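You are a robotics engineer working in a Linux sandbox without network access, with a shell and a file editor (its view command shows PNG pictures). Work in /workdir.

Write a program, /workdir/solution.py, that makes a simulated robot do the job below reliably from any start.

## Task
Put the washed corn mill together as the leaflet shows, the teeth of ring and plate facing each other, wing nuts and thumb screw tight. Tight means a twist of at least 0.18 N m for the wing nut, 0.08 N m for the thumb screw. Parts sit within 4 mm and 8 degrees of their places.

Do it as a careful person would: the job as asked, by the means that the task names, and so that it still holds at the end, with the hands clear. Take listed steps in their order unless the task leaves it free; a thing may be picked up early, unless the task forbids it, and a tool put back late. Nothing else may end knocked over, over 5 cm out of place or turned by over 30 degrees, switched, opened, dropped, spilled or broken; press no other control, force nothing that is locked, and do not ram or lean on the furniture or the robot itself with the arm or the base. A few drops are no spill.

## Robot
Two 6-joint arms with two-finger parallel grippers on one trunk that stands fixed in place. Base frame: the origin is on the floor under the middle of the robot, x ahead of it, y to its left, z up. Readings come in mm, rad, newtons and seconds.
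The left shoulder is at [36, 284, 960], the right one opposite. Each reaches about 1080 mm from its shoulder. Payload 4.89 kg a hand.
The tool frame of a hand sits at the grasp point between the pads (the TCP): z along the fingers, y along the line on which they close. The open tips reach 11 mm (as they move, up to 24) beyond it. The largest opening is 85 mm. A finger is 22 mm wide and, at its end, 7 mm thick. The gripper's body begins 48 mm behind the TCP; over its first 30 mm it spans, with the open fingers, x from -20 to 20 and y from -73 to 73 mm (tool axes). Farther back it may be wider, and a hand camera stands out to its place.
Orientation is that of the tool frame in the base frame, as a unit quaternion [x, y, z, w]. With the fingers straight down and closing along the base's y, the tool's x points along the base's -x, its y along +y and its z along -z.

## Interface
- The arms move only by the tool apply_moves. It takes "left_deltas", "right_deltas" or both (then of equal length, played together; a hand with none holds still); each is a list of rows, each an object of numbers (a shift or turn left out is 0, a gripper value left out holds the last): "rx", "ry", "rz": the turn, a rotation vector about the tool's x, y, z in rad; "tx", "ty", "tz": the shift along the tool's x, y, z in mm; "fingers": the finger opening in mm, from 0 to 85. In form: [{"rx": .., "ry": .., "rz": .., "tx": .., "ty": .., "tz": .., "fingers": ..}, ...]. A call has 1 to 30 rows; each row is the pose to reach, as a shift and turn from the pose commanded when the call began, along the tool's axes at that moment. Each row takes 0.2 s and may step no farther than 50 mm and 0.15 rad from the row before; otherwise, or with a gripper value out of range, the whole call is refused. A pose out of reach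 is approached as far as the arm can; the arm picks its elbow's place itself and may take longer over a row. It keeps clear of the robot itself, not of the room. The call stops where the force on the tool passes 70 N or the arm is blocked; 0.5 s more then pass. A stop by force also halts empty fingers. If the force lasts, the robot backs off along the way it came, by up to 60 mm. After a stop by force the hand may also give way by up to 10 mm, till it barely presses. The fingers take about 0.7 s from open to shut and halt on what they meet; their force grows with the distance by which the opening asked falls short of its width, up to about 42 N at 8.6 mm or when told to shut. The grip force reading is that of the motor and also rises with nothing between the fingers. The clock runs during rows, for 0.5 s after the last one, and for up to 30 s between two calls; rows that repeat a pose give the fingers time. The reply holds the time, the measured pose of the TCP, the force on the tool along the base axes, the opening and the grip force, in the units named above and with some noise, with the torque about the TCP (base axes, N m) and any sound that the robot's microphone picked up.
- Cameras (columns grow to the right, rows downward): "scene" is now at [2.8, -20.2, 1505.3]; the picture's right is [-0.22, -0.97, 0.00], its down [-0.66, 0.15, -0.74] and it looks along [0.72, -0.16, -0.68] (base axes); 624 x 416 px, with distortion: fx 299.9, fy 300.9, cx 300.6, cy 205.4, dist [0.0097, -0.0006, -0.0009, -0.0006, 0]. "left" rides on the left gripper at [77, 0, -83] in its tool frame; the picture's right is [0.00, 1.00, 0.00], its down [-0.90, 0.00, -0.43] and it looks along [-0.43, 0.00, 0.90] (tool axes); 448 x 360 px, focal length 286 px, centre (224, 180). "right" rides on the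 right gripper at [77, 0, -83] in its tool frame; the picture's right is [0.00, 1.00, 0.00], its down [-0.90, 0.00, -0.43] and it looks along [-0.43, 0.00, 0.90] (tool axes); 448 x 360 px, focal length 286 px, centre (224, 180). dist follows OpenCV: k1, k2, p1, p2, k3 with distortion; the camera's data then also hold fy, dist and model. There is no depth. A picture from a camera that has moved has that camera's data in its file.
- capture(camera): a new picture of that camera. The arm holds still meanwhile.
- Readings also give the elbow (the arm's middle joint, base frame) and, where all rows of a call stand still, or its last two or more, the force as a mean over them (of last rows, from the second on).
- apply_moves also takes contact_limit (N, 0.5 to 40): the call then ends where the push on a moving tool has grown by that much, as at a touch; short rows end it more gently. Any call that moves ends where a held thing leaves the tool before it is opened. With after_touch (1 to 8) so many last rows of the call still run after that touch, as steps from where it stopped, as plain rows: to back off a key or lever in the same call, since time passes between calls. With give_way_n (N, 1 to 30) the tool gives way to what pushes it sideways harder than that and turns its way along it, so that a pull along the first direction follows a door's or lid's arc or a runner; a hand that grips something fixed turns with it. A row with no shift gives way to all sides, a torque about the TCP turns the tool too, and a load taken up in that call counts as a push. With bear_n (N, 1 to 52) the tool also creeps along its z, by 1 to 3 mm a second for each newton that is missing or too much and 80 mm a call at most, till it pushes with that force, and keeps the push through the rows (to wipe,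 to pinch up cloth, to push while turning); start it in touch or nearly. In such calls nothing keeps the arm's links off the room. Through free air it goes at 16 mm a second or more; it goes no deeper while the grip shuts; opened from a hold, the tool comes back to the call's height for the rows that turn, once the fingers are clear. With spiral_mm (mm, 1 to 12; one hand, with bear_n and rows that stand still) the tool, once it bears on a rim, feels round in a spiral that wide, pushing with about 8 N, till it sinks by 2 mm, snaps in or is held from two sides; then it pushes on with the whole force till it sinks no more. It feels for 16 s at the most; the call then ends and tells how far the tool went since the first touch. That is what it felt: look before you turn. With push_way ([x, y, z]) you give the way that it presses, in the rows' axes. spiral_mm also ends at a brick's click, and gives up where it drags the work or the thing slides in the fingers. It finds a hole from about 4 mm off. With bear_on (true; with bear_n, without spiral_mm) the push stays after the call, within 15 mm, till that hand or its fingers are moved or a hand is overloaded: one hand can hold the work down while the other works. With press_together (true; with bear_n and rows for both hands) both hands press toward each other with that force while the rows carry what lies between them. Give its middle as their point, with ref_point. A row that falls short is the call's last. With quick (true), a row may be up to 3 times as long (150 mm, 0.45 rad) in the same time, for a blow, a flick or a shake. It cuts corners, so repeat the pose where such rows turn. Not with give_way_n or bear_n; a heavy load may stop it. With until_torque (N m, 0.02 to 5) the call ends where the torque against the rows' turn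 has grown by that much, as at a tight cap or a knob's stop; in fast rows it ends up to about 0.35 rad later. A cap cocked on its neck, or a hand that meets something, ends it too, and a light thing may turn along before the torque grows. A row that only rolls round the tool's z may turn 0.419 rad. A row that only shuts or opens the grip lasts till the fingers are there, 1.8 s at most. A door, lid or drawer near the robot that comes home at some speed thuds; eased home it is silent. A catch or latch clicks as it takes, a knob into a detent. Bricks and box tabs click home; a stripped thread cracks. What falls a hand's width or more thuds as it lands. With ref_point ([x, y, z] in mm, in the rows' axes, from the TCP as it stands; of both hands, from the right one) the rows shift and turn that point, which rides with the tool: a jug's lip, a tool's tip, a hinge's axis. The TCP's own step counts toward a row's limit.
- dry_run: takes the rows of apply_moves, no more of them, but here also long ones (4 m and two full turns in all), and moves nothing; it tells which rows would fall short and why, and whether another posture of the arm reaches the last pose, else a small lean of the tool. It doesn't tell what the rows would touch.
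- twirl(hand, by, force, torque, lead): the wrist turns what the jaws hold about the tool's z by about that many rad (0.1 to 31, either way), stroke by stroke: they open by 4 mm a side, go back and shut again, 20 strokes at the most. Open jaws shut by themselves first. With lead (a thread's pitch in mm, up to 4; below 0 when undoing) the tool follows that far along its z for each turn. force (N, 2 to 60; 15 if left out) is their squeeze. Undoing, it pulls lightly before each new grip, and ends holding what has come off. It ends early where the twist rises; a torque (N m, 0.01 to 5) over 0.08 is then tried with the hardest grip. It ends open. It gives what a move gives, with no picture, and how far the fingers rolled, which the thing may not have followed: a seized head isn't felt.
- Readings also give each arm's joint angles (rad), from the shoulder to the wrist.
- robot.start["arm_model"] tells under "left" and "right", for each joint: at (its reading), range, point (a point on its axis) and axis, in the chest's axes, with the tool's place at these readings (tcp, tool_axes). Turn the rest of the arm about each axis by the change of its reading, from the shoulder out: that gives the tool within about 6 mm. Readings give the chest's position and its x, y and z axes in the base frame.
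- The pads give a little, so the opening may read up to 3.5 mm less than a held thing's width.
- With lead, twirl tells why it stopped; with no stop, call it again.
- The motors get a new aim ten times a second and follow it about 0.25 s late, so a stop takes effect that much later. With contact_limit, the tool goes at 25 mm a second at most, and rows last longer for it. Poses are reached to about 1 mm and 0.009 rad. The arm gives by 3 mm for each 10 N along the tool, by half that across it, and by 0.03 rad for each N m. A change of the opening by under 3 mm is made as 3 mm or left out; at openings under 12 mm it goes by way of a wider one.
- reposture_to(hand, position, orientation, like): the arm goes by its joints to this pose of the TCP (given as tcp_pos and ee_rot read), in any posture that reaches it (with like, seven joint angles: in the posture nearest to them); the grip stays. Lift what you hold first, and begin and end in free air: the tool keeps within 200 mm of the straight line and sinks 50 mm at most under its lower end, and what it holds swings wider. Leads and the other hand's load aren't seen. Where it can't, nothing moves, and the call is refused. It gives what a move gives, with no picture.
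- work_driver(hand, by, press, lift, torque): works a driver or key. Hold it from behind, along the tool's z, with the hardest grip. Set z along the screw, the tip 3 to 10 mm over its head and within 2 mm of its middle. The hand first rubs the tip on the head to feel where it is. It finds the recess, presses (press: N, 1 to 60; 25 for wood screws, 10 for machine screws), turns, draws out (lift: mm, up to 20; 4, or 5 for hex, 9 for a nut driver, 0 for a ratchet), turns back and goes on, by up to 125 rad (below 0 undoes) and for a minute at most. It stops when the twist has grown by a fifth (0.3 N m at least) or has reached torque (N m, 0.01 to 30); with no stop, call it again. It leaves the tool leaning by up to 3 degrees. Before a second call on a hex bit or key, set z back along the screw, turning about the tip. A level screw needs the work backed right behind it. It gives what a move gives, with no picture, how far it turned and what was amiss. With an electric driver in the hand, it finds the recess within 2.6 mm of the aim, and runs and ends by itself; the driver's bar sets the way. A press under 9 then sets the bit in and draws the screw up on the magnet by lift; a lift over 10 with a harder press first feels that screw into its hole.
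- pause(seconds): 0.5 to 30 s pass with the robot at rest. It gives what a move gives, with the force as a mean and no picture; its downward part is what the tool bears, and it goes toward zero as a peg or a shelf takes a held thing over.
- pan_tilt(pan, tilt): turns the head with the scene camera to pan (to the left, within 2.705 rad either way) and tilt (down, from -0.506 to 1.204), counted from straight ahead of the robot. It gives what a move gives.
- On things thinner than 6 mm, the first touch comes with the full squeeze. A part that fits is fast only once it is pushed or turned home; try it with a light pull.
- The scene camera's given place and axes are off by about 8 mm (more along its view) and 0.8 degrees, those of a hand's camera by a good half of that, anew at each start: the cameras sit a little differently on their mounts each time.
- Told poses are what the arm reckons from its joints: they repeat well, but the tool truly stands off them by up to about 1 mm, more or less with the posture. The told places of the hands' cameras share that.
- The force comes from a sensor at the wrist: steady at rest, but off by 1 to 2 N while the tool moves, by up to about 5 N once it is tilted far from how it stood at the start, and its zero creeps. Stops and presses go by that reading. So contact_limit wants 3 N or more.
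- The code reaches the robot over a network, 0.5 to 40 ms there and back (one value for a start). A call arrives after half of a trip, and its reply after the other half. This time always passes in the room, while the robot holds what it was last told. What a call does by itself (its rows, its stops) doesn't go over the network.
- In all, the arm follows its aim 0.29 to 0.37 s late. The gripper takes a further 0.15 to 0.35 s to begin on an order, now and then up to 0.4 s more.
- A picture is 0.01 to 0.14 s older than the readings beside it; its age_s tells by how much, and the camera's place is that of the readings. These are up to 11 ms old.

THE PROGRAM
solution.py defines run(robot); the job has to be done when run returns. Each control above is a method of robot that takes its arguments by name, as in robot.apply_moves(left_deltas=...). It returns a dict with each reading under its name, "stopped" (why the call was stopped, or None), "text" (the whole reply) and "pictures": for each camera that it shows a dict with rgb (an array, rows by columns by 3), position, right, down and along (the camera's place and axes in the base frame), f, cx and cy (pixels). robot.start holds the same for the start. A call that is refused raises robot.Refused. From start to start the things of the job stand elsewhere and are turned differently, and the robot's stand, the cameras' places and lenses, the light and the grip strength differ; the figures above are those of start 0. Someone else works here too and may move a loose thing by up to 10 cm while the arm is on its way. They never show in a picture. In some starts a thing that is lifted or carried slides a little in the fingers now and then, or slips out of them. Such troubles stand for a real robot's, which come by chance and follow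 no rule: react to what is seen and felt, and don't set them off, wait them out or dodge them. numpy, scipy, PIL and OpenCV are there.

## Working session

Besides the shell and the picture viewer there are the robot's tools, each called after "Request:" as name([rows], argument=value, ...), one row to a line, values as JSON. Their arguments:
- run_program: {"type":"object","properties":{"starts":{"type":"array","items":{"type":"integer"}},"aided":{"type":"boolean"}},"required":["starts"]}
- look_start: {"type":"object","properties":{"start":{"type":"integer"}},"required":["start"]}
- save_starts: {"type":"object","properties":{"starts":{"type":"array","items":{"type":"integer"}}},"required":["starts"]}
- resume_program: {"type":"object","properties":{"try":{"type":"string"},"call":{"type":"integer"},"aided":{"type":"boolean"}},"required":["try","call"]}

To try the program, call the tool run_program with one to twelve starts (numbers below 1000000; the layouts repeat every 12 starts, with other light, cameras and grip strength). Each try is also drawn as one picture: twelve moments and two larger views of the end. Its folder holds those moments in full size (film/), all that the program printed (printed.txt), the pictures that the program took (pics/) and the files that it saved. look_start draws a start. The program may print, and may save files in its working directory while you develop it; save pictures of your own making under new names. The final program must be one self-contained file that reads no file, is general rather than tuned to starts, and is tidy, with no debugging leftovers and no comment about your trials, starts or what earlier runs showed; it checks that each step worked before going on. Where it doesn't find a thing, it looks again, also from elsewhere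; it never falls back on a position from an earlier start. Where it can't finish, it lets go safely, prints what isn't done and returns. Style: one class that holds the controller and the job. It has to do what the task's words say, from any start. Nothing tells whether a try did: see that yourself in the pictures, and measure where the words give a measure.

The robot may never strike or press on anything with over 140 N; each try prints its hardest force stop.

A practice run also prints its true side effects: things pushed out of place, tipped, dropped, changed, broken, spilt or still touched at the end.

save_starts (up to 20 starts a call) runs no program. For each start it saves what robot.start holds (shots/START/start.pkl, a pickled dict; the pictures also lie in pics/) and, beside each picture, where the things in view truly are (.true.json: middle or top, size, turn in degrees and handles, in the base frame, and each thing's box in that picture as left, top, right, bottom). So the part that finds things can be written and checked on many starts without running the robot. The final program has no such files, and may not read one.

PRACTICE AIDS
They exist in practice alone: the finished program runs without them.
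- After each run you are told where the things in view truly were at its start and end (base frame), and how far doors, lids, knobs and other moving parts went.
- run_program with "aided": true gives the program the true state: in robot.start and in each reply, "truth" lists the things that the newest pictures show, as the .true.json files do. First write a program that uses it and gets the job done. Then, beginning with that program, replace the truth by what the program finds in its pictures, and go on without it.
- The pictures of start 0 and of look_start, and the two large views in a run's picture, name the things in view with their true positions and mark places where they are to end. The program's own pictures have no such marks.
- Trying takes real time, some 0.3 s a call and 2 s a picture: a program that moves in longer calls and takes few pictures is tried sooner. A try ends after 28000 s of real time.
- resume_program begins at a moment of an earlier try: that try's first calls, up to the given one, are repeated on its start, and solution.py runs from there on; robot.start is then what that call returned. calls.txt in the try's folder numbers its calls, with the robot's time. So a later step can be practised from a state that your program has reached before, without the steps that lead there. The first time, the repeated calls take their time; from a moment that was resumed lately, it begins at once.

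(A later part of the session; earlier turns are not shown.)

```bash
cd /workdir && cat src/f_looking.py
```

```text
    # -------------------------------------------------------------------------------- looking

    def picture(self, hand):
        data = self.robot.capture(camera=hand)["pictures"][hand]
        view = make_view(data)
        view.hand, view.opening = hand, self.opening(hand)
        view.tool = view.pose @ inverse(self.told_mount[hand])
        view.mount = self.mount[hand]
        view.pose = view.tool @ view.mount
        return view

    def viewpoint(self, hand, target, toward, distance, slack, size):
        """A clear posture in which the hand's camera sees a point from about a direction. Farther
        from the point than the size, nothing stands in the line of sight."""
        here, found = self.joints(hand), []
        for attempt in range(400):
            stray = self.random.normal(size=3) * slack * attempt / 800
            line_of_sight = -unit(toward + stray)
            camera = frame(line_of_sight, unit(self.random.normal(size=3)),
                           target - distance * line_of_sight) @ turn(-0.1 * X)
            between = target - np.arange(size + 20, distance, 10)[:, None] * line_of_sight
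            if np.any(self.cloud.query(between, distance_upper_bound=16)[0] < 16):
                continue
            for side in (1, -1):
                joints = joints_for(hand, camera @ inverse(CAMERA_MOUNT), side)
                if joints is not None:
                    cost = effort(here, joints) + 8 * angle_between(toward, -line_of_sight)
                    found.append((cost, joints))
        for _, joints in sorted(found, key=lambda item: item[0])[:150]:
            if all(self.may_travel(hand, joints, opening, margin=TRAVEL_MARGIN + 5)
                   for opening in (OPEN, self.opening(hand))):
                return joints
        return None

    def look(self, hand, target, toward, distance, slack=0.35, size=999.0):
        """A picture of a point from about a direction, or None if the hand cannot get there."""
        joints = self.viewpoint(hand, target, toward, distance, slack, size)
        if joints is None:
            return None
        self.take_turn(hand)
        if not self.travel(hand, joints):
            return None
        if self.opening(hand) < OPEN - 5:
            self.set_fingers(hand, OPEN)
        return self.picture(hand)

    def nearest_hands(self, point, hands):
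        return sorted(hands, key=lambda hand: norm(apply(MIRROR[hand], ARM_BASE) - point))

    def take_turn(self, hand):
        """Folds the other arm away so that this one has the table to itself."""
        for each in self.hands:
            self.get_clear(each)
        if effort(self.joints(other(hand)), FOLDED) > 0.2 and not self.travel(other(hand), FOLDED):
            raise Setback(f"the {other(hand)} arm cannot get out of the way")

    def placed(self, *without):
        """The solids on the bench with their poses."""
        return [(MILL, self.bench), (STANDS, self.bench)] + [
            (part.kind.shape, part.pose) for part in self.parts
            if part.pose is not None and all(part is not gone for gone in without)]

    def map_obstacles(self, *without):
        points = np.vstack([apply(where, skin(shape)) for shape, where in self.placed(*without)])
        self.cloud = cKDTree(points)
        self.tall_things = cKDTree(thin_out(points[points[:, 2] > self.bench[2, 3] + 25][::5, :2], 4))

    def find_mill(self):
        """Finds the bench with the head camera and confirms it with a hand camera."""
        for hand in HANDS:
            self.travel(hand, FOLDED)
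            self.set_fingers(hand, OPEN)
        pan = self.state["head pan, tilt"][0]
        for glance in (0, 0.5, -0.5, 1.0, -1.0):
            self.state = self.robot.pan_tilt(pan=pan + glance, tilt=0.7)
            scene = make_view(self.robot.capture(camera="scene")["pictures"]["scene"])
            score, self.bench = find_bench(scene)
            if score < 0.25:
                continue
            self.room = room_boxes(find_leaflet([scene], self.bench))
            self.map_obstacles()
            target = apply(self.bench, (-110, 0, 0))
            hand = self.nearest_hands(target, HANDS)[0]
            view = self.look(hand, target, self.bench[:3, :3] @ direction(2.6, 0.3), 430)
            if view is not None:
                score, self.bench = find_bench(view)
                if score > 0.25:
                    self.map_obstacles()
                    return view
            self.travel(hand, FOLDED)
        raise Setback("the mill is nowhere to be seen")

    def calibrate(self, views, spreads):
        """Fits the bench and the mounts of the hand cameras to pictures of the mill."""
        def mount(x, hand):
            return self.told_mount[hand] @ small_move(x[6 + 6 * HANDS.index(hand):][:6])

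        def place(x, view):
            return inverse(view.tool @ mount(x, view.hand)) @ level @ small_move(x[:6])

        level = pose(spin(2, turn_of(self.bench)[2]), (*self.bench[:2, 3], TABLE_TOP))
        start = np.concatenate([six_of(inverse(level) @ self.bench)] + [
            six_of(inverse(self.told_mount[hand]) @ self.mount[hand]) for hand in HANDS])
        sightings = [(view, shape, partial(place, view=view), ())
                     for view in views for shape in (MILL, STANDS)]
        x = fit_edges(sightings, [10, 10, 1, 1e-4, 1e-4, 0.02] + [3, 3, 6, 0.01, 0.01, 0.01] * 2,
                      spreads, start)
        self.bench = level @ small_move(x[:6])
        self.mount = {hand: mount(x, hand) for hand in HANDS}
        for view in views:
            view.mount = self.mount[view.hand]
            view.pose = view.tool @ view.mount

    def study_mill(self, hand, views):
        """Looks at the mill from all round to calibrate a hand's camera; adds to the views."""
        target, side = apply(self.bench, (0, -20, 120)), 1 if hand == "left" else -1
        for azimuth, lean in ((30, 15), (65, 55), (5, 62), (-50, 50)):
            toward = self.bench[:3, :3] @ direction(np.pi - side * azimuth * DEG, lean * DEG)
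            view = self.look(hand, target, toward, 250)
            if view is not None:
                views.append(view)
        own = [view for view in views if view.hand == hand]
        if len(own) >= 3:
            self.calibrate(views, (8, 6, 4, 3, 2, 1.5, 1, 0.7, 0.7))
            self.map_obstacles()
            print(hand, np.array([support(MILL, self.bench, [v]) for v in own]), six_of(self.bench), six_of(inverse(self.told_mount[hand]) @ self.mount[hand]) * [1, 1, 1, 57, 57, 57])  #DBG
            if support(MILL, self.bench, own) > 0.3:
                self.hands.append(hand)

    def scan(self, targets, toward=Z):
        """Pictures from above of points of the bench, each by the nearest hand."""
        views = []
        for hand in sorted(self.hands, key=lambda hand: -effort(self.joints(hand), FOLDED)):
            views += [self.look(hand, target, toward, 310, slack=0.6)
                      for target in apply(self.bench, targets)
                      if self.nearest_hands(target, self.hands)[0] == hand]
        return [view for view in views if view is not None]

    def get_bearings(self):
        views = [self.find_mill()]
        for hand in self.nearest_hands(self.bench[:3, 3], HANDS):
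            self.study_mill(hand, views)
        if not self.hands:
            raise Setback("no hand camera shows the mill clearly")
        self.room = room_boxes(find_leaflet(views, self.bench))
        self.find_in(views + self.scan(SCAN_POINTS))

    def sort_out(self, views, without=None):
        """Prepares views for a search by masking what is known."""
        for view in views:
            read_paints(view, self.bench, self.room)
            mask_known(view, self.placed(without)[2:])

    def candidates(self, kind, views):
        """Likenesses and poses of what may be a part, from the usual ways to lie to the odd ones."""
        if kind.name in STANDS_HOLD:
            where = self.bench @ STANDS_HOLD[kind.name]
            yield recognise(kind, apply(where, kind.shape.middle), views, self.bench, self.placed()[:2], 0, [where])
        floor = apply(self.bench, grid_of(*WORK_AREA, [min(kind.shape.radius, 50) * 0.4]))
        spots = likely_spots(kind, views, floor, {"brass": 5, "steel": 4}.get(kind.paint, 3))
        found = sorted((recognise(kind, spot, views, self.bench, self.placed()[:1]) for spot in spots),
                       key=by_score)
        while found and found[-1][0] > PLAINLY_LIKE:
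            yield found.pop()
        aloft = apply(self.bench, grid_of(*ON_THE_MILL))
        held_up = np.isfinite(self.cloud.query(aloft, distance_upper_bound=kind.shape.radius)[0])
        found += [recognise_tumbled(kind, spot, views, self.bench, self.neighbours(None, spot))
                  for spot in spots[:3] + likely_spots(kind, views, aloft, 2 * (len(views) > 1), held_up)]
        yield from sorted(found, key=by_score, reverse=True)

    def find_in(self, views, least=LIKE_ENOUGH):
        """Looks in pictures for all parts whose place is not known."""
        self.sort_out(views)
        missing = [part for part in self.parts if part.pose is None and views]
        for part in sorted(missing, key=lambda part: SEARCH_ORDER.index(part.kind.name)):
            tried = []  #DBG
            for score, where in self.candidates(part.kind, views):
                tried.append(score)  #DBG
                if score > least:
                    middle = apply(where, part.kind.shape.middle)
                    score -= 0.08 * sum(norm(middle - spot) < 30 for spot in part.dead_ends[-4:])
                if score > least and self.better_match(part, score, where, views) is None:
                    part.pose = where
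                    for view in views:
                        view.free &= ~cover(view, bodies(part.kind.shape, where), 2)
                    break
            print("found", part.kind.name, np.array(tried), err(self, part.kind, part.pose))  #DBG

    def lookalikes(self, part):
        """The other small, loose parts with a part's paint."""
        return [rival for rival in self.parts if rival is not part and not rival.fitted
                and rival.kind.paint == part.kind.paint and rival.kind.shape.radius < 40]

    def better_match(self, part, score, where, views):
        """A part of another kind that is more like the thing that was taken for this one."""
        spot = apply(where, part.kind.shape.middle)
        rivals = {rival.kind.name: rival for rival in self.lookalikes(part) if rival.kind is not part.kind}
        for rival in rivals.values():
            if recognise(rival.kind, spot, views, self.bench, self.placed()[:1])[0] > score:
                print("  rather", rival.kind.name, "than", part.kind.name, round(score, 2))  #DBG
                return rival
        return None

    def look_with_any(self, target, toward, distance, **options):
        views = (self.look(hand, target, toward, distance, **options)
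                 for hand in self.nearest_hands(target, self.hands))
        return next(([view] for view in views if view is not None), [])

    def search(self, part):
        """Scans the bench for a part, outward from where it was and round the mill, then again from
        other sides. A faint likeness counts only when a whole scan has shown nothing better."""
        near = 0 * Z if part.last_seen is None else apply(inverse(self.bench), part.last_seen) * (1, 1, 0)
        targets = [near] + sorted(SCAN_POINTS, key=lambda point: norm(point - near))
        for toward in (Z, direction(2.0, 0.6), direction(-2.0, 0.6)):
            views = []
            for first in range(0, len(targets), 2):
                views += self.scan(targets[first:first + 2], self.bench[:3, :3] @ toward)
                for azimuth, lean in ROUND_THE_MILL if first == 2 else ():
                    aside = self.bench[:3, :3] @ direction(azimuth * DEG, lean * DEG)
                    views += self.look_with_any(apply(self.bench, (0, -20, 60)) + 40 * aside, aside, 300, slack=0.8)
                self.find_in(views, LIKE_ENOUGH if first + 2 >= len(targets) else PLAINLY_LIKE)
                if part.pose is not None:
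                    return
        raise Setback(f"the {part.kind.name} is nowhere to be seen")

    def close_views(self, part):
        """Two near pictures of a part from different sides."""
        kind, middle = part.kind, apply(part.pose, part.kind.shape.middle)
        upright = abs(part.pose[2, 2]) > 0.9
        axis = self.bench[:3, 0] if upright else part.pose[:3, 2]
        azimuth = np.arctan2(axis[1], axis[0]) + np.pi / 2 * (upright or not kind.teeth)
        views, lean = [], 0.7 if kind.teeth else 0.5
        for round_, lean in [(0, lean), (180, lean)] + [(round_, 1.05) for round_ in (90, 0, 45, 180, 270)]:
            views += self.look_with_any(middle, direction(azimuth + round_ * DEG, lean), 235,
                                        slack=1.2, size=kind.shape.radius)
            if len(views) == 2:
                break
        return views

    def neighbours(self, part, point, reach=90):
        return [(shape, where) for shape, where in self.placed(part)
                if norm(apply(where, shape.middle) - point) < shape.radius + reach]

    def loose_parts(self, but=None):
        return [part for part in self.parts if part is not but and not part.fitted and part.pose is not None]

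    def seems_gone(self, part, views):
        """Whether pictures show the place of a part, but not the part."""
        shape = part.kind.shape
        blockers = self.neighbours(part, apply(part.pose, shape.middle), 150)
        if tally(shape, part.pose, views, blockers)[1] < 80:
            return False
        seen = fit_pose(shape, part.pose, views, (2, 2, 1, 0.01, 0.01, 0.03), (3, 2, 1.2, 0.8), blockers)
        print("  still", part.kind.name, len(views), round(support(shape, seen, views, blockers), 2)) if support(shape, seen, views, blockers) < 0.42 else 0  #DBG
        return support(shape, seen, views, blockers) < 0.9 * STILL_THERE

    def check_places(self, parts, views):
        """Makes sure that nobody has moved any of some parts. A doubt isn't raised twice in a row."""
        now = self.state["clock"]
        gone = [part for part in parts if now > part.doubted_at + 240 and self.seems_gone(part, views)]
        for part in gone:
            part.doubted_at = now
            self.doubted.append(part)
        if gone:
            raise Mishap(f"the {gone[0].kind.name} seems to have been moved")

    def examine(self, part):
        """Measures a loose part's pose from close by, and searches for it if it is gone."""
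        kind = part.kind
        for _ in range(4):
            if part.pose is None:
                self.map_obstacles()
                self.search(part)
            if self.is_near_seat(part):
                return
            spot = part.last_seen = apply(part.pose, kind.shape.middle)
            self.map_obstacles()
            views, blockers = self.close_views(part), self.neighbours(part, spot)
            self.sort_out(views, part)
            score, where = recognise(kind, spot, views, self.bench, blockers, 3, [part.pose])
            if where is not None:
                tumbled = recognise_tumbled(kind, spot, views, self.bench, blockers, [where])
                print("  tumbled", round(score, 2), round(tumbled[0], 2), round(difference(kind, where, tumbled[1])))  #DBG
                score, where = tumbled if tumbled[0] > 1.06 * score else (score, where)
            print("examined", kind.name, len(views), round(score, 2), err(self, kind, where))  #DBG
            [show(view, [(kind.shape, where)]) for view in views if where is not None]  #DBG
            part.dead_ends.append(spot)
            part.pose = where if score > LIKE_ENOUGH else None
            if part.pose is not None and self.better_match(part, score, where, views):
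                for mistaken in [part] + self.lookalikes(part):
                    mistaken.pose = None
            if part.pose is None:
                self.find_in(views, PLAINLY_LIKE)
            elif norm(apply(where, kind.shape.middle) - spot) < 25:
                grounded = set_on_floor(kind, where, self.bench)
                part.pose, part.dead_ends = grounded if abs(grounded - where)[2, 3] < 3 else where, []
                self.check_places(self.loose_parts(but=part), views)
                return
        raise Setback(f"the {kind.name} cannot be made out")

    def inspect(self, part):
        """Measures a part that is near its seat, and notes whether it sits there."""
        shape, (seat, out) = part.kind.shape, self.seat_of(part)
        self.map_obstacles()
        views = self.close_views(part)
        if not views:
            raise Setback(f"no camera gets a look at the {part.kind.name}")
        blockers = self.neighbours(part, part.pose[:3, 3])
        for view in views:
            view.pose = inverse(self.drift(view, [(shape, part.pose)])) @ view.pose
        usual = support(MILL, self.bench, views, self.placed()[1:])
        for view in views:
            note_known(view, blockers)
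        expected = tally(shape, part.pose, views, blockers)[1]

        def rate(where):
            sunk = max(-(where - seat)[:3, 3] @ out - 1.5, 0)
            return support(shape, where, views, blockers, 0.8 * expected) - 0.1 * sunk

        fits = [fit_pose(shape, start, views, [2] * 3 + [1.5 / shape.radius] * 3, (3, 2, 1.2, 0.8), blockers)
                for start in self.likely_poses(part)]
        shown, where = max(((rate(fit) - 0.04 * (fit is not fits[0]), fit) for fit in fits), key=by_score)
        first = shown  #DBG
        if part.fell:
            askew, there = settle(part.kind, [where], views, blockers, rate, 16)
            shown, where = max((shown, where), (askew - 0.08, there), key=by_score)
        print("  inspect", len(views), round(first, 2), round(shown, 2), "mill", round(usual, 2), (where - seat)[:3, 3] @ self.bench[:3, :3], turn_of(where @ inverse(nearest_alike(part, seat, where))) / DEG, err(self, part.kind, where))  #DBG
        for view in views:  #DBG
            show(view, [(shape, where)], blockers)  #DBG
        off = (where - seat)[:3, 3]
        tilt = norm(turn_of(where @ inverse(nearest_alike(part, seat, where))))
        part.pose = where if shown > (0.66 if part.fell else 0.6) * usual else None
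        part.fitted = (part.pose is not None and norm(off - (off @ out) * out) < 3.5 and tilt < 8 * DEG
                       and off @ out < (2.2 if part.tight else part.guided - 1))

    def locate(self, part):
        if self.is_near_seat(part):
            self.inspect(part)
        if not self.is_near_seat(part):
            self.examine(part)

    def likely_poses(self, part):
        """Where a part may be that was left near its seat."""
        seat, out = self.seat_of(part)
        seated = nearest_alike(part, seat, part.pose)
        poses = [part.pose] + [shift(along * out) @ seated for along in (0, 4, 8)]
        if part.kind.name == "ring":
            poses += [shift(along * out - RING_DROP * Z) @ seated for along in (8, 13, 19, 25, 31, 37)]
        return [where @ turn(angle * DEG * Z) for where in poses for angle in range(0, 180 if part.thread else 1, 30)]
```

```bash
cd /workdir && cat src/g_planning.py; cat w/dev.py w/t4.py
```

```text
    # ------------------------------------------------------------------------------- planning

    def seat_of(self, part):
        """A part's seat and the direction out of it."""
        base = self.bench if part.on is None else part.on.pose
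        return base @ part.seat, base[:3, :3] @ part.out

    def is_near_seat(self, part):
        if part.pose is None or part.on is not None and not part.on.fitted:
            return False
        seat, out = self.seat_of(part)
        off = (part.pose - seat)[:3, 3]
        aside = norm(off - (off @ out) * out)
        return (aside < max(17, 0.3 * part.kind.shape.radius) and -10 < off @ out < part.clear - 5
                and norm(turn_of(part.pose @ inverse(nearest_alike(part, seat, part.pose)))) < 40 * DEG)

    def source_site(self, part):
        """The site where a part is now. Ways of taking it that are like one that missed cost more."""
        if self.is_near_seat(part):
            seat, out = self.seat_of(part)
            left_to_go = part.clear - (part.pose - seat)[:3, 3] @ out
            if part.kind.name == "auger":
                out = part.pose[:3, 2]
            site = site_for(part.kind, alike(part.kind, part.pose), left_to_go * out)
        else:
            site = self.lying_site(part.kind, part.pose)
        for miss in part.misses:
            site.costs[:, part.kind.widths[site.grasp_of] == miss.grasp.grip.width] += 1.5
            site.costs[:, site.tools[:, :, 2] @ miss.tool[:3, 2] > np.cos(20 * DEG)] += 2.5
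        return site

    def seat_site(self, part):
        seat, out = self.seat_of(part)
        site = site_for(part.kind, alike(part.kind, seat, part.thread is not None), part.clear * out,
                        (52 if part.thread else 100) * DEG)
        site.gaps[part.kind.rough[site.grasp_of]] = 0
        return site

    def lying_site(self, kind, where):
        """The site where a part lies. Where it lies low, the finger tips should be down as well; from
        above they hardly catch the lower wing of a nut that lies askew."""
        floor = apply(where, kind.shape.corners)[:, 2].min()
        out = (18 if floor < TABLE_TOP + 30 else 26) * Z - 1.5 * self.bench[:3, 0]
        if kind.name == "crank" and difference(kind, where, self.bench @ STANDS_HOLD["crank"]) < 30:
            out = -38 * self.bench[:3, 1]
        if not lies_low(kind, where):
            return site_for(kind, alike(kind, where), out, floor=self.bench[2, 3])
        poses = [there for axes in ([0], [0, 2]) for there in alike(kind, self.levelled(kind, where, axes))]
        site = site_for(kind, poses, out, floor=self.bench[2, 3])
        site.costs[:, self.bench[2, 3] + site.gaps > floor + 4] += 1.5
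        if kind.name == "wing nut" and abs(where[2, 0]) > 0.2:
            site.costs[:, ~kind.rough[site.grasp_of] & (-site.tools[:, 2, 2] > np.cos(35 * DEG))] += 4
        site.gaps[(2 * site.pose_of >= len(poses)) != kind.rough[site.grasp_of]] = 0
        return site

    def levelled(self, kind, where, axes):
        """A nut or screw that lies askew is taken as if some of its axes were level, and it lay a
        little off the table."""
        for axis in axes:
            where = turn(swing(where[:3, axis], where[:3, axis] * (1, 1, 0)), apply(where, 6 * Z)) @ where
        return shift(1.5 * Z) @ set_on_floor(kind, where, self.bench)

    def posture_at(self, hand, side, tool):
        joints = joints_for(hand, tool, side)
        clear = joints is not None and self.arm_leeway(hand, *arm_chain(hand, joints), margin=4) > 0
        return joints if clear else None

    def ways_out(self, hand, side, tool, opening, least, load=None, left=None, leads=(), widening=0.0):
        """Pairs of tool poses that lead from a pose into free air, with a load or away from a part
        that is left there (both as points in the tool frame). Leads are further shifts to begin
        with. The hand keeps the least distance, and more by the widening's share of its way."""
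        boxes = hand_boxes(opening, opening)

        def posture(offset):
            there = shift(offset) @ tool
            joints = self.posture_at(hand, side, there)
            more = widening * min(norm(offset), 80)
            if joints is None or self.hand_clearance(there, boxes, least + more) < least + more:
                return None
            room = min(1 + 0.15 * norm(offset), 4) + more / 2
            if load is not None and self.points_clearance(apply(there, load), room) < room:
                return None
            if left is not None and gap_to(boxes, left - offset @ tool[:3, :3]) < 1.5:
                return None
            return joints

        homeward = unit((apply(MIRROR[hand], ARM_BASE) - tool[:3, 3]) * (1, 1, 0))
        back, start = -tool[:3, 2], joints_for(hand, tool, side)
        level = unit(back * (1, 1, 0) + 0.01 * homeward)
        up = Z + 0.2 * homeward * (start is None or start[2] < 0.7)
        sideways = [way * np.cross(Z, homeward) + 10 * homeward + 8 * Z for way in (110, -110)]
        for first in [0 * Z, 30 * back, *leads, 80 * back, 60 * unit(homeward + Z),
                      60 * level + 8 * Z, 130 * level + 16 * Z, 170 * level + 20 * Z, *sideways]:
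            count = int(norm(first) / 8)
            if any(posture(first * (n + 1) / count) is None for n in range(count)):
                continue
            for rise in np.r_[0:40:8, 40:260:16]:
                joints = posture(first + rise * up)
                if joints is None:
                    break
                if self.may_travel(hand, joints, opening, load, TRAVEL_MARGIN + 5) and (
                        left is None
                        or gap_to(boxes, left - (first + rise * up) @ tool[:3, :3]) > TRAVEL_MARGIN + 5):
                    yield [shift(first) @ tool, shift(first + rise * up) @ tool]
                    break

    def any_way_out(self, *where, **what):
        return next(self.ways_out(*where, **what), None)

    def best_way_out(self, hand, side, tool, opening, least, load=None, left=None, leads=()):
        """The way out that leaves the most room and, with a load, has the least risk; or None."""
        def risk(way):
            risks = self.risk(polyline([tool] + way, 8), load)
            return risks.sum() + 5 * risks[-1]

        if load is not None:
            leads = [*leads] + [length * self.bench[:3, :3] @ direction(azimuth * DEG, 72 * DEG)
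                                for azimuth in (0, 90, 135, 180, 225, 270) for length in (45, 85)]
        for widening in (0.09, 0.04, 0.0):
            ways = self.ways_out(hand, side, tool, opening, least, load, left, leads, widening)
            way = next(ways, None) if load is None else min(ways, key=risk, default=None)
            if way is not None:
                return way
        return None

    def measure_gap(self, site, entry):
        """Finds the room round the hand at an entry. What is nearest also bounds similar entries."""
        grasp = site.kind.grasps[site.grasp_of[entry]]
        boxes = hand_boxes(grasp.grip.width, grasp.grip.width + ROOM_TO_OPEN)
        gap, culprit = self.nearest_to_hand(site.poses[site.pose_of[entry]] @ grasp.tool, boxes, AMPLE_GAP)
        if culprit is not None and gap < site.gaps[entry] - 0.3:
            others = similar_entries(site, entry, [-HAND_LENGTH * Z], 170)
            others = others[(site.gaps[others] >= LEAST_GAP)
                            & (site.kind.widths[site.grasp_of[others]] == grasp.grip.width)]
            local = np.einsum("ij,ijk->ik", culprit - site.tools[others, :, 3], site.tools[others, :, :3])
            site.gaps[others] = np.minimum(site.gaps[others], box_distance(local[:, None], *boxes).min(axis=1))
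        site.gaps[entry] = gap
        site.measured.add(entry)

    def check_visit(self, site, index):
        """Notes a visit in its site if the arm can come and go, or else rules out all like it."""
        hand, entry, side = HANDS[index[0]], index[1], SIDES[index[2]]
        grasp, where = site.kind.grasps[site.grasp_of[entry]], site.poses[site.pose_of[entry]]
        tool, boxes = where @ grasp.tool, hand_boxes(grasp.grip.width, grasp.grip.width)
        visit = SimpleNamespace(hand=hand, side=side, grasp=grasp, tool=tool, pose=where, out=site.out,
                                least=min(float(site.gaps[entry]), 3.0) - 0.3,
                                points=apply(grasp.held, site.kind.coarse))
        visit.clearance = site.gaps[entry]  #DBG
        freeing = [tool] + line(tool, shift(site.out) @ tool, 10)
        if any(self.posture_at(hand, side, there) is None for there in freeing):
            site.costs[index[0], similar_entries(site, entry, [-HAND_LENGTH * Z], 12), index[2]] = np.inf
        elif (any(self.hand_clearance(there, boxes, visit.least) < visit.least for there in freeing)
              or not self.find_ways(visit, self.any_way_out)):
            site.costs[index[0], similar_entries(site, entry, [-120 * Z, 60 * Y], 12), index[2]] = np.inf
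        else:
            site.visits[index] = visit

    def find_ways(self, visit, way_out):
        """Notes in a visit its ways into free air, with and without the part. Tells if it has both."""
        freed, width = shift(visit.out) @ visit.tool, visit.grasp.grip.width
        way_out = partial(way_out, visit.hand, visit.side, least=visit.least)
        loaded = way_out(freed, width, load=visit.points, leads=[25 * unit(visit.out)])
        visit.loaded = loaded and [freed] + loaded
        visit.empty = loaded and way_out(visit.tool, width + ROOM_TO_OPEN, left=visit.points)
        return bool(visit.empty)

    def grasp_costs(self, kind, hands):
        return kind.costs + np.float32([[0 if hand in hands else np.inf] for hand in HANDS])

    def plan_carry(self, source, target, hands=None, limit=np.inf):
        """The cheapest pair of visits, with one hand and one grasp, to two sites."""
        kind, checks = source.kind, 0
        for step in itertools.count():
            if step % 100 == 0:
                total = self.grasp_costs(kind, hands or self.hands) + least_costs(source) + least_costs(target)
            hand, grasp = divmod(int(total.argmin()), len(kind.grasps))
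            if not total[hand, grasp] < limit or checks > 3000:
                return None
            if not is_sound(kind, kind.grasps[grasp]):
                total[:, grasp] = kind.costs[grasp] = np.inf
                continue
            (put_cost, put), (take_cost, take) = (best_entry(site, hand, grasp) for site in (target, source))
            bound, total[hand, grasp] = total[hand, grasp], kind.costs[grasp] + put_cost + take_cost
            if total[hand, grasp] > bound + 0.1:
                continue
            waiting = [(site, index) for site, index in ((target, put), (source, take)) if index not in site.visits]
            if not waiting:
                return SimpleNamespace(take=source.visits[take], put=target.visits[put], cost=total[hand, grasp])
            site, index = min(waiting, key=lambda item: item[1][1] in item[0].measured)
            if index[1] in site.measured:
                self.check_visit(site, index)
                checks += 1
            else:
                self.measure_gap(site, index[1])

    def free_spots(self, count=3):
        """Places on the bare table that the hands reach well and that lie far from everything."""
        spots = grid_of(np.arange(-150, 11, 10), np.arange(-440, 291, 10), [0]).reshape(-1, 3)
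        spots = apply(self.bench, spots)
        points = np.vstack([self.cloud.data] + [self.sweep_of(part) for part in self.parts
                                                if part.kind.name == "crank"])
        near, near_tall = (cKDTree(points[points[:, 2] > self.bench[2, 3] + height, :2]).query(spots[:, :2])[0]
                           for height in (0, 25))
        far = np.max([norm(spots - apply(MIRROR[hand], ARM_BASE)) for hand in self.hands], axis=0)
        worth = np.where(near > 30, np.minimum(near, 70) + np.minimum(near_tall, 130) - 0.25 * far, -np.inf)
        chosen = []
        while len(chosen) < count and np.isfinite(worth.max()):
            chosen.append(spots[worth.argmax()])
            worth[norm(spots - chosen[-1]) < 120] = -np.inf
        return chosen

    def sweep_of(self, part):
        """Points that a part passes on its way into its seat."""
        seat, out = self.seat_of(part)
        return np.vstack([apply(seat, part.kind.coarse) + gap * out for gap in np.linspace(0, part.clear, 4)])

    def spare_site(self, kind, up, yaw, spot, lift=0.0):
        """The site where a part lies at a spot of the table, or None if it has no room there."""
        where = resting(kind, up, yaw + turn_of(self.bench)[2], spot, self.bench)
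        points = apply(where, kind.coarse)
        if min(self.cloud.query(points, distance_upper_bound=9)[0].min(), self.room_distance(points + 9 * Z).min()) < 8:
            return None
        return self.lying_site(kind, shift(lift * Z) @ where)

    def stopovers(self, kind, odd_ups):
        """The ways to lay a part on a free spot of the table: for each the side that is up, a cost,
        whether the part will tip over, a function that makes the site, and the site's least costs."""
        lies = [(up, 0.0, 7.0 * (number >= kind.handy)) for number, up in enumerate(kind.rests)]
        lies += [(up, lift, 10 + lift + 10 * min(tipping(kind, turn(swing(up, Z)), rest) for rest in kind.rests))
                 for up in odd_ups for lift in (2.0, 10.0)]
        for (rank, spot), (up, lift, cost) in itertools.product(enumerate(self.free_spots()), lies):
            for yaw in np.arange(1 if kind.round and abs(up[2]) > 0.99 else 12) * 30 * DEG:
                make = partial(self.spare_site, kind, up, yaw, spot, lift)
                site = make()
                if site is not None:
                    yield SimpleNamespace(up=up, cost=cost + 0.5 * rank, tips=lift > 0, make=make,
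                                          least=least_costs(site))

    def plan_chain(self, source, target, stops):
        """The first carry of the cheapest chain from a source by way of stopovers to a target, and
        whether it ends there. Short of the target, a chain may end at a stopover.

        Nodes 0 and 1 are source and target. The carries' costs are lower bounds until planned."""
        own, count = self.grasp_costs(source.kind, self.hands), len(stops) + 2
        least = np.array([own, own] + [stop.least for stop in stops])
        arriving = CARRY_COST + np.array([np.inf, 0] + [stop.cost for stop in stops])
        ending = np.array([np.inf, 0] + [0 if target is None else unfinished(source, stop.up) for stop in stops])
        costs, sites, plans = np.zeros((count, count)), {0: source, 1: target}, {}
        costs[[False, True] + [stop.tips or target is None for stop in stops]] = np.inf
        changed = range(count)
        for _ in range(150):
            for node in set(changed) & set(sites):
                least[node] = np.inf if sites[node] is None else least_costs(sites[node])
            for node in changed:
                mine = least[node] + self.grasp_costs(source.kind, self.hands)
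                usable = np.isfinite(mine)
                bounds = (least[:, usable] + mine[usable]).min(axis=1, initial=np.inf)
                costs[node], costs[:, node] = np.maximum(costs[node], bounds), np.maximum(costs[:, node], bounds)
            totals, before = dijkstra(costs + arriving, indices=0, return_predecessors=True)
            chain = [int((totals + ending).argmin())]
            if np.isinf((totals + ending).min()):
                break
            while chain[0] != 0:
                chain.insert(0, int(before[chain[0]]))
            waiting = [pair for pair in itertools.pairwise(chain) if pair not in plans]
            if not waiting:
                print("  chain", _, " >> ".join(tellp(plans[pair]) for pair in itertools.pairwise(chain)), chain)  #DBG
                return plans[0, chain[1]], chain[1] == 1
            changed = min(waiting, key=min)
            sites = {node: sites[node] if node in sites else stops[node - 2].make() for node in (0, 1, *changed)}
            limit = costs[changed] + 4
            plan = self.plan_carry(*(sites[node] for node in changed), limit=limit)
            if plan is None:
                costs[changed] = limit + 2
            else:
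                plans[changed], costs[changed] = plan, plan.cost
        print("  no chain", _)  #DBG
        firsts = [(plan.cost + arriving[to], plan, to == 1) for (start, to), plan in plans.items() if start == 0]
        return min(firsts, key=by_score, default=(0, None, False))[1:]

    def plan_move(self, part, aside):
        """The best next carry for a part, and whether it ends at the seat."""
        source, target = self.source_site(part), None if aside else self.seat_site(part)
        if self.plan_carry(source, source) is None:
            return None, False
        direct = target and self.plan_carry(source, target, limit=AWKWARD)
        if direct:
            print("  plan", tellp(direct))  #DBG
            return direct, True
        return self.plan_chain(source, target, list(self.stopovers(part.kind, [part.pose[2, :3], *part.kind.brinks])))

    def hindrance(self, part):
        """The neighbour without which a hand could get at a part, if there is one. A crank that
        isn't screwed on yet may have to come off again."""
        middle = apply(part.pose, part.kind.shape.middle)
        gaps = [(norm(apply(loose.pose, loose.kind.coarse) - middle).min(), loose)
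                for loose in self.loose_parts(but=part)]
        near = [loose for gap, loose in sorted(gaps, key=by_score) if gap < 130]
        if part.thread and part.on and part.on.fitted and any(part is loose for loose in self.in_the_way(part.on)):
            near.append(part.on)
        for gone in [[loose] for loose in near] + [near] * (len(near) > 1):
            self.map_obstacles(part, *gone)
            source = self.source_site(part)
            if self.plan_carry(source, source):
                return gone[0]
        return None

    def openness(self, point):
        """How well hands can get at something that lies at a point."""
        local = apply(inverse(self.bench), point)
        floors = np.transpose(FLOORS, (2, 0, 1))[..., :2]
        return (min(self.tall_things.query(point[:2])[0], 70) - 0.8 * max(local[0] + 90, 0)
                + min(np.abs(box_distance(local[:2], *floors)).min(), 35)
                - max(box_distance(local[:2], *SAFE_AREA), 0))

    def slides(self, part):
        """The shifts by which a part could slide over the table, the most useful one first."""
        points, middle = apply(part.pose, part.kind.coarse), apply(part.pose, part.kind.shape.middle)
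        points = points[points[:, 2] > points[:, 2].min() + 5]
        room, found = self.points_clearance(points, 3) - 0.5, []
        for azimuth in np.arange(0, 360, 15) * DEG:
            heading = self.bench[:3, :3] @ direction(azimuth, np.pi / 2)
            run = 0
            while run < 60 and self.points_clearance(points + (run + 5) * heading, 3) > room:
                run += 5
            for length in {run, min(run, 30)} if run >= 15 else ():
                gain = np.mean([self.openness(middle + share * length * heading) for share in (1, 1, 2)])
                found.append((gain - self.openness(middle), length * heading))
        return [slide for gain, slide in sorted(found, key=by_score, reverse=True) if gain > -15]

    def pushers(self, part):
        """Hands, wrist sides and tool poses with shut fingers down where a part lies, the most
        upright first."""
        middle = apply(part.pose, part.kind.shape.middle)
        floor, corners = apply(part.pose, part.kind.shape.corners)[:, 2].min(), corners_of(*SHUT_HAND)
        for lean, hand, swerve, roll, side in itertools.product(
                (1, 15, 30, 40, 48, 56, 62), self.hands, range(-105, 106, 15), range(4), SIDES):
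            homeward = apply(MIRROR[hand], ARM_BASE) - middle
            back = direction(np.arctan2(homeward[1], homeward[0]) + swerve * DEG, lean * DEG)
            tool = frame(-back, np.cross(back, Z), middle + (tip_reach(0) - 6) * back) @ turn(roll * np.pi / 2 * Z)
            tool[2, 3] += floor + 2.5 - apply(tool, corners)[:, 2].min()
            if self.posture_at(hand, side, tool) is not None:
                yield hand, side, tool

    def plan_push(self, part):
        """How shut fingers can push a part that no hand can grip toward the open table."""
        points, pushers = apply(part.pose, part.kind.coarse), list(self.pushers(part))
        points, radius = points[::len(points) // 150], part.kind.shape.radius
        for slide, (hand, side, tool) in itertools.product(self.slides(part), pushers):
            def touches(along):
                return gap_to(SHUT_HAND, apply(inverse(tool), points - along * unit(slide))) < 4

            def is_free(there):
                return self.hand_clearance(there, SHUT_HAND, 1) >= 1 and self.posture_at(hand, side, there) is not None

            alongs = np.arange(-radius - 40, 0, 2)
            start = shift(alongs[bisect.bisect(alongs[1:], False, key=touches)] * unit(slide)) @ tool
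            end = shift(slide + 5 * unit(slide)) @ start
            if not touches(0) or not all(map(is_free, [start] + line(end, start, 8) + [end])):
                continue
            ways = [self.any_way_out(hand, side, there, 0, 0.7, left=apply(inverse(start), points))
                    for there in (start, shift(slide) @ start)]
            if all(ways):
                print("  push", hand, side, slide, tool[:3, 2])  #DBG
                return SimpleNamespace(hand=hand, side=side, way_in=ways[0][::-1] + [start], end=end,
                                       way_out=[shift(slide) @ start] + ways[1])
        raise Setback(f"there is no way to take hold of the {part.kind.name}")


# ================= development harness (not part of the final program)
import pickle, time, traceback
np.set_printoptions(precision=2,suppress=True,linewidth=160)
W_BENCH=shift((880,-30.5,740.3))
def true_world(robot):
    t=[t for t in robot.start['truth'] if t['name']=='crank'][0]
    R=turn(Z*(t['yaw']+90)*DEG); return shift(np.array(t['centre'])-apply(R,[925,-359,830]))@R
class Tap:
    def __init__(s,r): s.r=r; s.start=r.start; s.Refused=r.Refused; s.n=0; s.log=[]; s.state=r.start; s.tag=''; s.truth=r.start.get('truth')
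    def __getattr__(s,name):
        def call(**kw):
            out=getattr(s.r,name)(**kw); s.n+=1
            if out.get('truth'): s.truth=out['truth']
            if name=='capture':
                s.log.append(dict(n=s.n,cam=kw['camera'],tag=s.tag,truth=out.get('truth'),data={k:v for k,v in out['pictures'][kw['camera']].items() if k!='rgb'},state={k:v for k,v in s.state.items() if k not in('pictures','text','truth')}))
            elif 'clock' in out: s.state=out
            with open('calls.pkl','ab') as f: pickle.dump(dict(s.log[-1],name=name) if name=='capture' else dict(n=s.n,name=name,kw={k:np.array([list(r.values())[:6] for r in v],np.float32) if k.endswith('deltas') else v for k,v in kw.items()},state={k:v for k,v in out.items() if k not in('pictures','text','truth')}),f)
            if out.get('stopped') or any(w in out['text'] for w in('out of reach','leant','sound','heard')):
                print(f'[{s.n}]',name,'|'.join(l for l in out['text'].split('\n') if not l.startswith(('left_','right_','chest','head','clock','left joints','right joints','stops so','hardest'))))
            return out
        return call
def dump(m,tap):
    pickle.dump(tap.log,open('log.pkl','wb')); pickle.dump(dict(told=m.told_mount,mount=m.mount,bench=m.bench,hands=m.hands),open('cal.pkl','wb'))
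NAME={'auger':'feed auger','ring':'grinding ring','plate':'grinding plate','collar':'brass collar','spacer':'nylon spacer','lid':'wooden hopper lid','cup':'small enamel cup'}
def err(m,kind,W):
    if W is None: return ''
    c=apply(W,kind.shape.middle); s='at %s up %s'%(apply(inverse(m.bench),c).round(1),W[2,:3].round(2))
    tr=[np.array(t['centre']) for t in m.robot.truth or [] if t['name']==NAME.get(kind.name,kind.name)]
    return s+(' err %s'%min((c-t for t in tr),key=norm).round(1) if tr else '')
def tell(v):
    z=v.tool[:3,2]; return 'lean%d az%d s%d c%.1f'%(angle_between(-z,Z)/DEG,np.arctan2(-z[1],-z[0])/DEG,v.side,v.clearance)
def tellp(pl):
    if pl is None: return 'NONE'
    g=pl.take.grasp; a=apply(g.held,g.grip.at)
    return '%s %.1f w%d ox%.0f d%.1f | %s | %s'%(pl.take.hand[0],pl.cost,g.grip.width,a[0],tip_reach(g.grip.width)-a[2],tell(pl.take),tell(pl.put))
SHOWN=[0]
def show(v,items,blockers=()):
    im=cv2.resize((255*(v.image[...,::-1]/255.)**0.7).astype(np.uint8),None,fx=2,fy=2,interpolation=cv2.INTER_CUBIC)
    for i,(sh,T) in enumerate(items):
        bl=[x for j,x in enumerate(items) if j!=i] if blockers is True else blockers
        for p in (outline(v,sh,inverse(v.pose)@T,bl,most=300).pixels+0.5)*2-0.5: cv2.circle(im,tuple((p*16).astype(int)),10,(0,255,0) if i==0 else (255,0,255),-1,cv2.LINE_AA,4)
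    c=np.clip((project(v,apply(items[0][1],items[0][0].middle))*2).astype(int),(200,200),(696,520))
    SHOWN[0]+=1; cv2.imwrite('v%03d_%d_%d.jpg'%(SHOWN[0],*c),im)
def checkpoint(m,**extra):
    n=m.robot.n; print('== checkpoint',n,'clock',m.state['clock'],'cpu %.0f'%time.process_time(),'pic',SHOWN[0],'MB',__import__('resource').getrusage(0).ru_maxrss//1024)
    pickle.dump(dict(told=m.told_mount,mount=m.mount,bench=m.bench,hands=m.hands,room=m.room,aim=m.aim,hold=m.hold and dict(vars(m.hold),part=[p is m.hold.part for p in m.parts].index(True)),extra=extra,
        parts=[{k:v for k,v in vars(p).items() if k in('pose','fitted','tight','last_seen','fell')} for p in m.parts]),open(f'ck{n}.pkl','wb'))
def restore(m,f):
    d=pickle.loads(f); m.told_mount,m.mount,m.bench,m.hands,m.room,m.aim=[d[k] for k in('told','mount','bench','hands','room','aim')]
    if d.get('hold'): m.hold=SimpleNamespace(**dict(d['hold'],part=m.parts[d['hold']['part']]))
    for p,q in zip(m.parts,d['parts']): vars(p).update(q)
    m.map_obstacles(); return d['extra']
CK=None
def begin(robot):
    global print
    import builtins,re
    log=open('log.txt','w')
    def print(*a,**k): SETBACKS[0]+=str(a[0]).startswith('Setback'); log.write(re.sub(r' +',' ',' '.join(map(str,a))).replace('[ ','[').replace(' ]',']')+'\n'); log.flush()
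    tap=Tap(robot)
    if CK is not None:
        d=dict(f=1,cx=1,cy=1,rgb=np.zeros((4,4,3)),right=X,down=Y,along=Z,position=X)
        tap.start=dict(robot.start,pictures=dict(left=d,right=d))
        if 'left_tcp_pos' not in tap.start: tap.start=dict(tap.pause(seconds=0.5),pictures=dict(left=d,right=d))
        tap.n+=CKN
    m=MillAssembler(tap); m.extra=restore(m,CK) if CK is not None else None
    return m

SETBACKS=[0]; MOST=[6]
def step_begins(m,part):
    if part.steps==1: print('#####',part.kind.name); SETBACKS[0]=0
    checkpoint(m)
    if SETBACKS[0]>=MOST[0]: raise Setback('dev limit')

def run(robot):
    m=begin(robot); MOST[0]=12
    if CK is not None: m.get_bearings=lambda:None
    try: m.assemble()
    except Exception: print(traceback.format_exc())
    dump(m,m.robot)
```

```bash
cd /workdir && cat w/ed.py w/chk.py; for n in 100 110 120; do cat src/*.py | grep -v '#DBG$' | awk -v n=$n 'length>n' | wc -l; done; grep -n '.\{121,\}' src/*.py | grep -v '#DBG$' | cut -c1-60; python -m pyflakes --version; python -m pycodestyle --version; python -m black --version; python --version
```

```text
def sub(f,a,b,count=1):
    f=f if '/' in f else __import__('glob').glob(f'/workdir/src/{f}*')[0]
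    s=open(f).read(); assert a in s,('not found',a[:60]); assert count!=1 or s.count(a)==1,('ambiguous',a[:60])
    open(f,'w').write(s.replace(a,b))
def cut(f,a,b,new=''):
    """replace from the start of a up to the start of b"""
    f=f if '/' in f else __import__('glob').glob(f'/workdir/src/{f}*')[0]
    s=open(f).read(); i=s.index(a); j=s.index(b,i+1) if b else len(s)
    open(f,'w').write(s[:i]+new+s[j:]); return s[i:j]
import re,sys,dis,builtins,types
sys.path.insert(0,'/workdir'); import solution as S
s=open('/workdir/solution.py').read()
have=set(dir(S.MillAssembler))|set(re.findall(r'self\.(\w+)(?:, \S+)? = ',s))
bad=set(re.findall(r'self\.(\w+)',s))-have
def walk(c):
    for i in dis.get_instructions(c):
        if i.opname=='LOAD_GLOBAL' and not hasattr(S,i.argval) and not hasattr(builtins,i.argval): bad.add(i.argval)
    for k in c.co_consts:
        if isinstance(k,types.CodeType): walk(k)
walk(compile(s,'s','exec'))
unused=[n for n in re.findall(r'def (\w+)',s)+re.findall(r'^([A-Z_]+) =',s,re.M) if len(re.findall(r'\b'+n+r'\b',s))<2 and n!='run' and not n.startswith('__')]
print('undefined',bad,'unused',unused)
144
36
0
Python 3.13.15
python3.13: No module named pyflakes
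python3.13: No module named pycodestyle
python3.13: No module named black
```

```bash
cd /workdir && grep -h "still" runs/034*/log.txt | sort | uniq -c | sort -k1nr | head -40; for r in 114 115 116; do grep -A12 "seems to have" runs/034_start$r/log.txt | grep -E "seems|examined|found" | cut -c1-120; done
```

```text
      4  still thumb screw 1 0.42
      4  still thumb screw 2 0.4
      1  still lid 1 0.42
      1  still lid 2 0.1
      1  still lid 2 0.42
      1  still spacer 2 0.14
      1  still spacer 2 0.25
      1  still spacer 2 0.39
      1  still spacer 2 0.41
      1  still thumb screw 1 0.32
      1  still thumb screw 1 0.35
      1  still thumb screw 2 0.35
      1  still thumb screw 2 0.37
      1  still thumb screw 2 0.41
      1  still wing nut 2 0.41
Setback: the spacer seems to have been moved.
examined spacer 2 0.77 at [-17.6 -311.7 13.2] up [1. 0. 0.02]
examined plate 2 0.59 at [1.3 120.3 8.4] up [0.01 -0.01 1.]
Setback: the thumb screw seems to have been moved.
examined thumb screw 2 0.44 at [-115.3 -221. 4.6] up [-0.16 0.96 -0.24]
examined crank 2 0.42 at [-84. -160.6 18.6] up [0.99 -0.02 0.14]
Setback: the lid seems to have been moved.
examined lid 2 0.4 at [44.8 -182.9 17.2] up [-0. 0.01 1.]
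examined wing nut 2 0.64 at [-85.7 59.4 7.5] up [-0.01 1. 0.]
Setback: the spacer seems to have been moved.
examined spacer 0 0.0 
found spacer [0.66] at [-201.9 -282.1 20.8] up [1. -0. -0.07]
examined spacer 2 0.79 at [-199.8 -283. 20.7] up [1. -0. -0.]
examined yoke 2 0.72 at [147.5 74.7 18.8] up [0. 0.01 1.]
```

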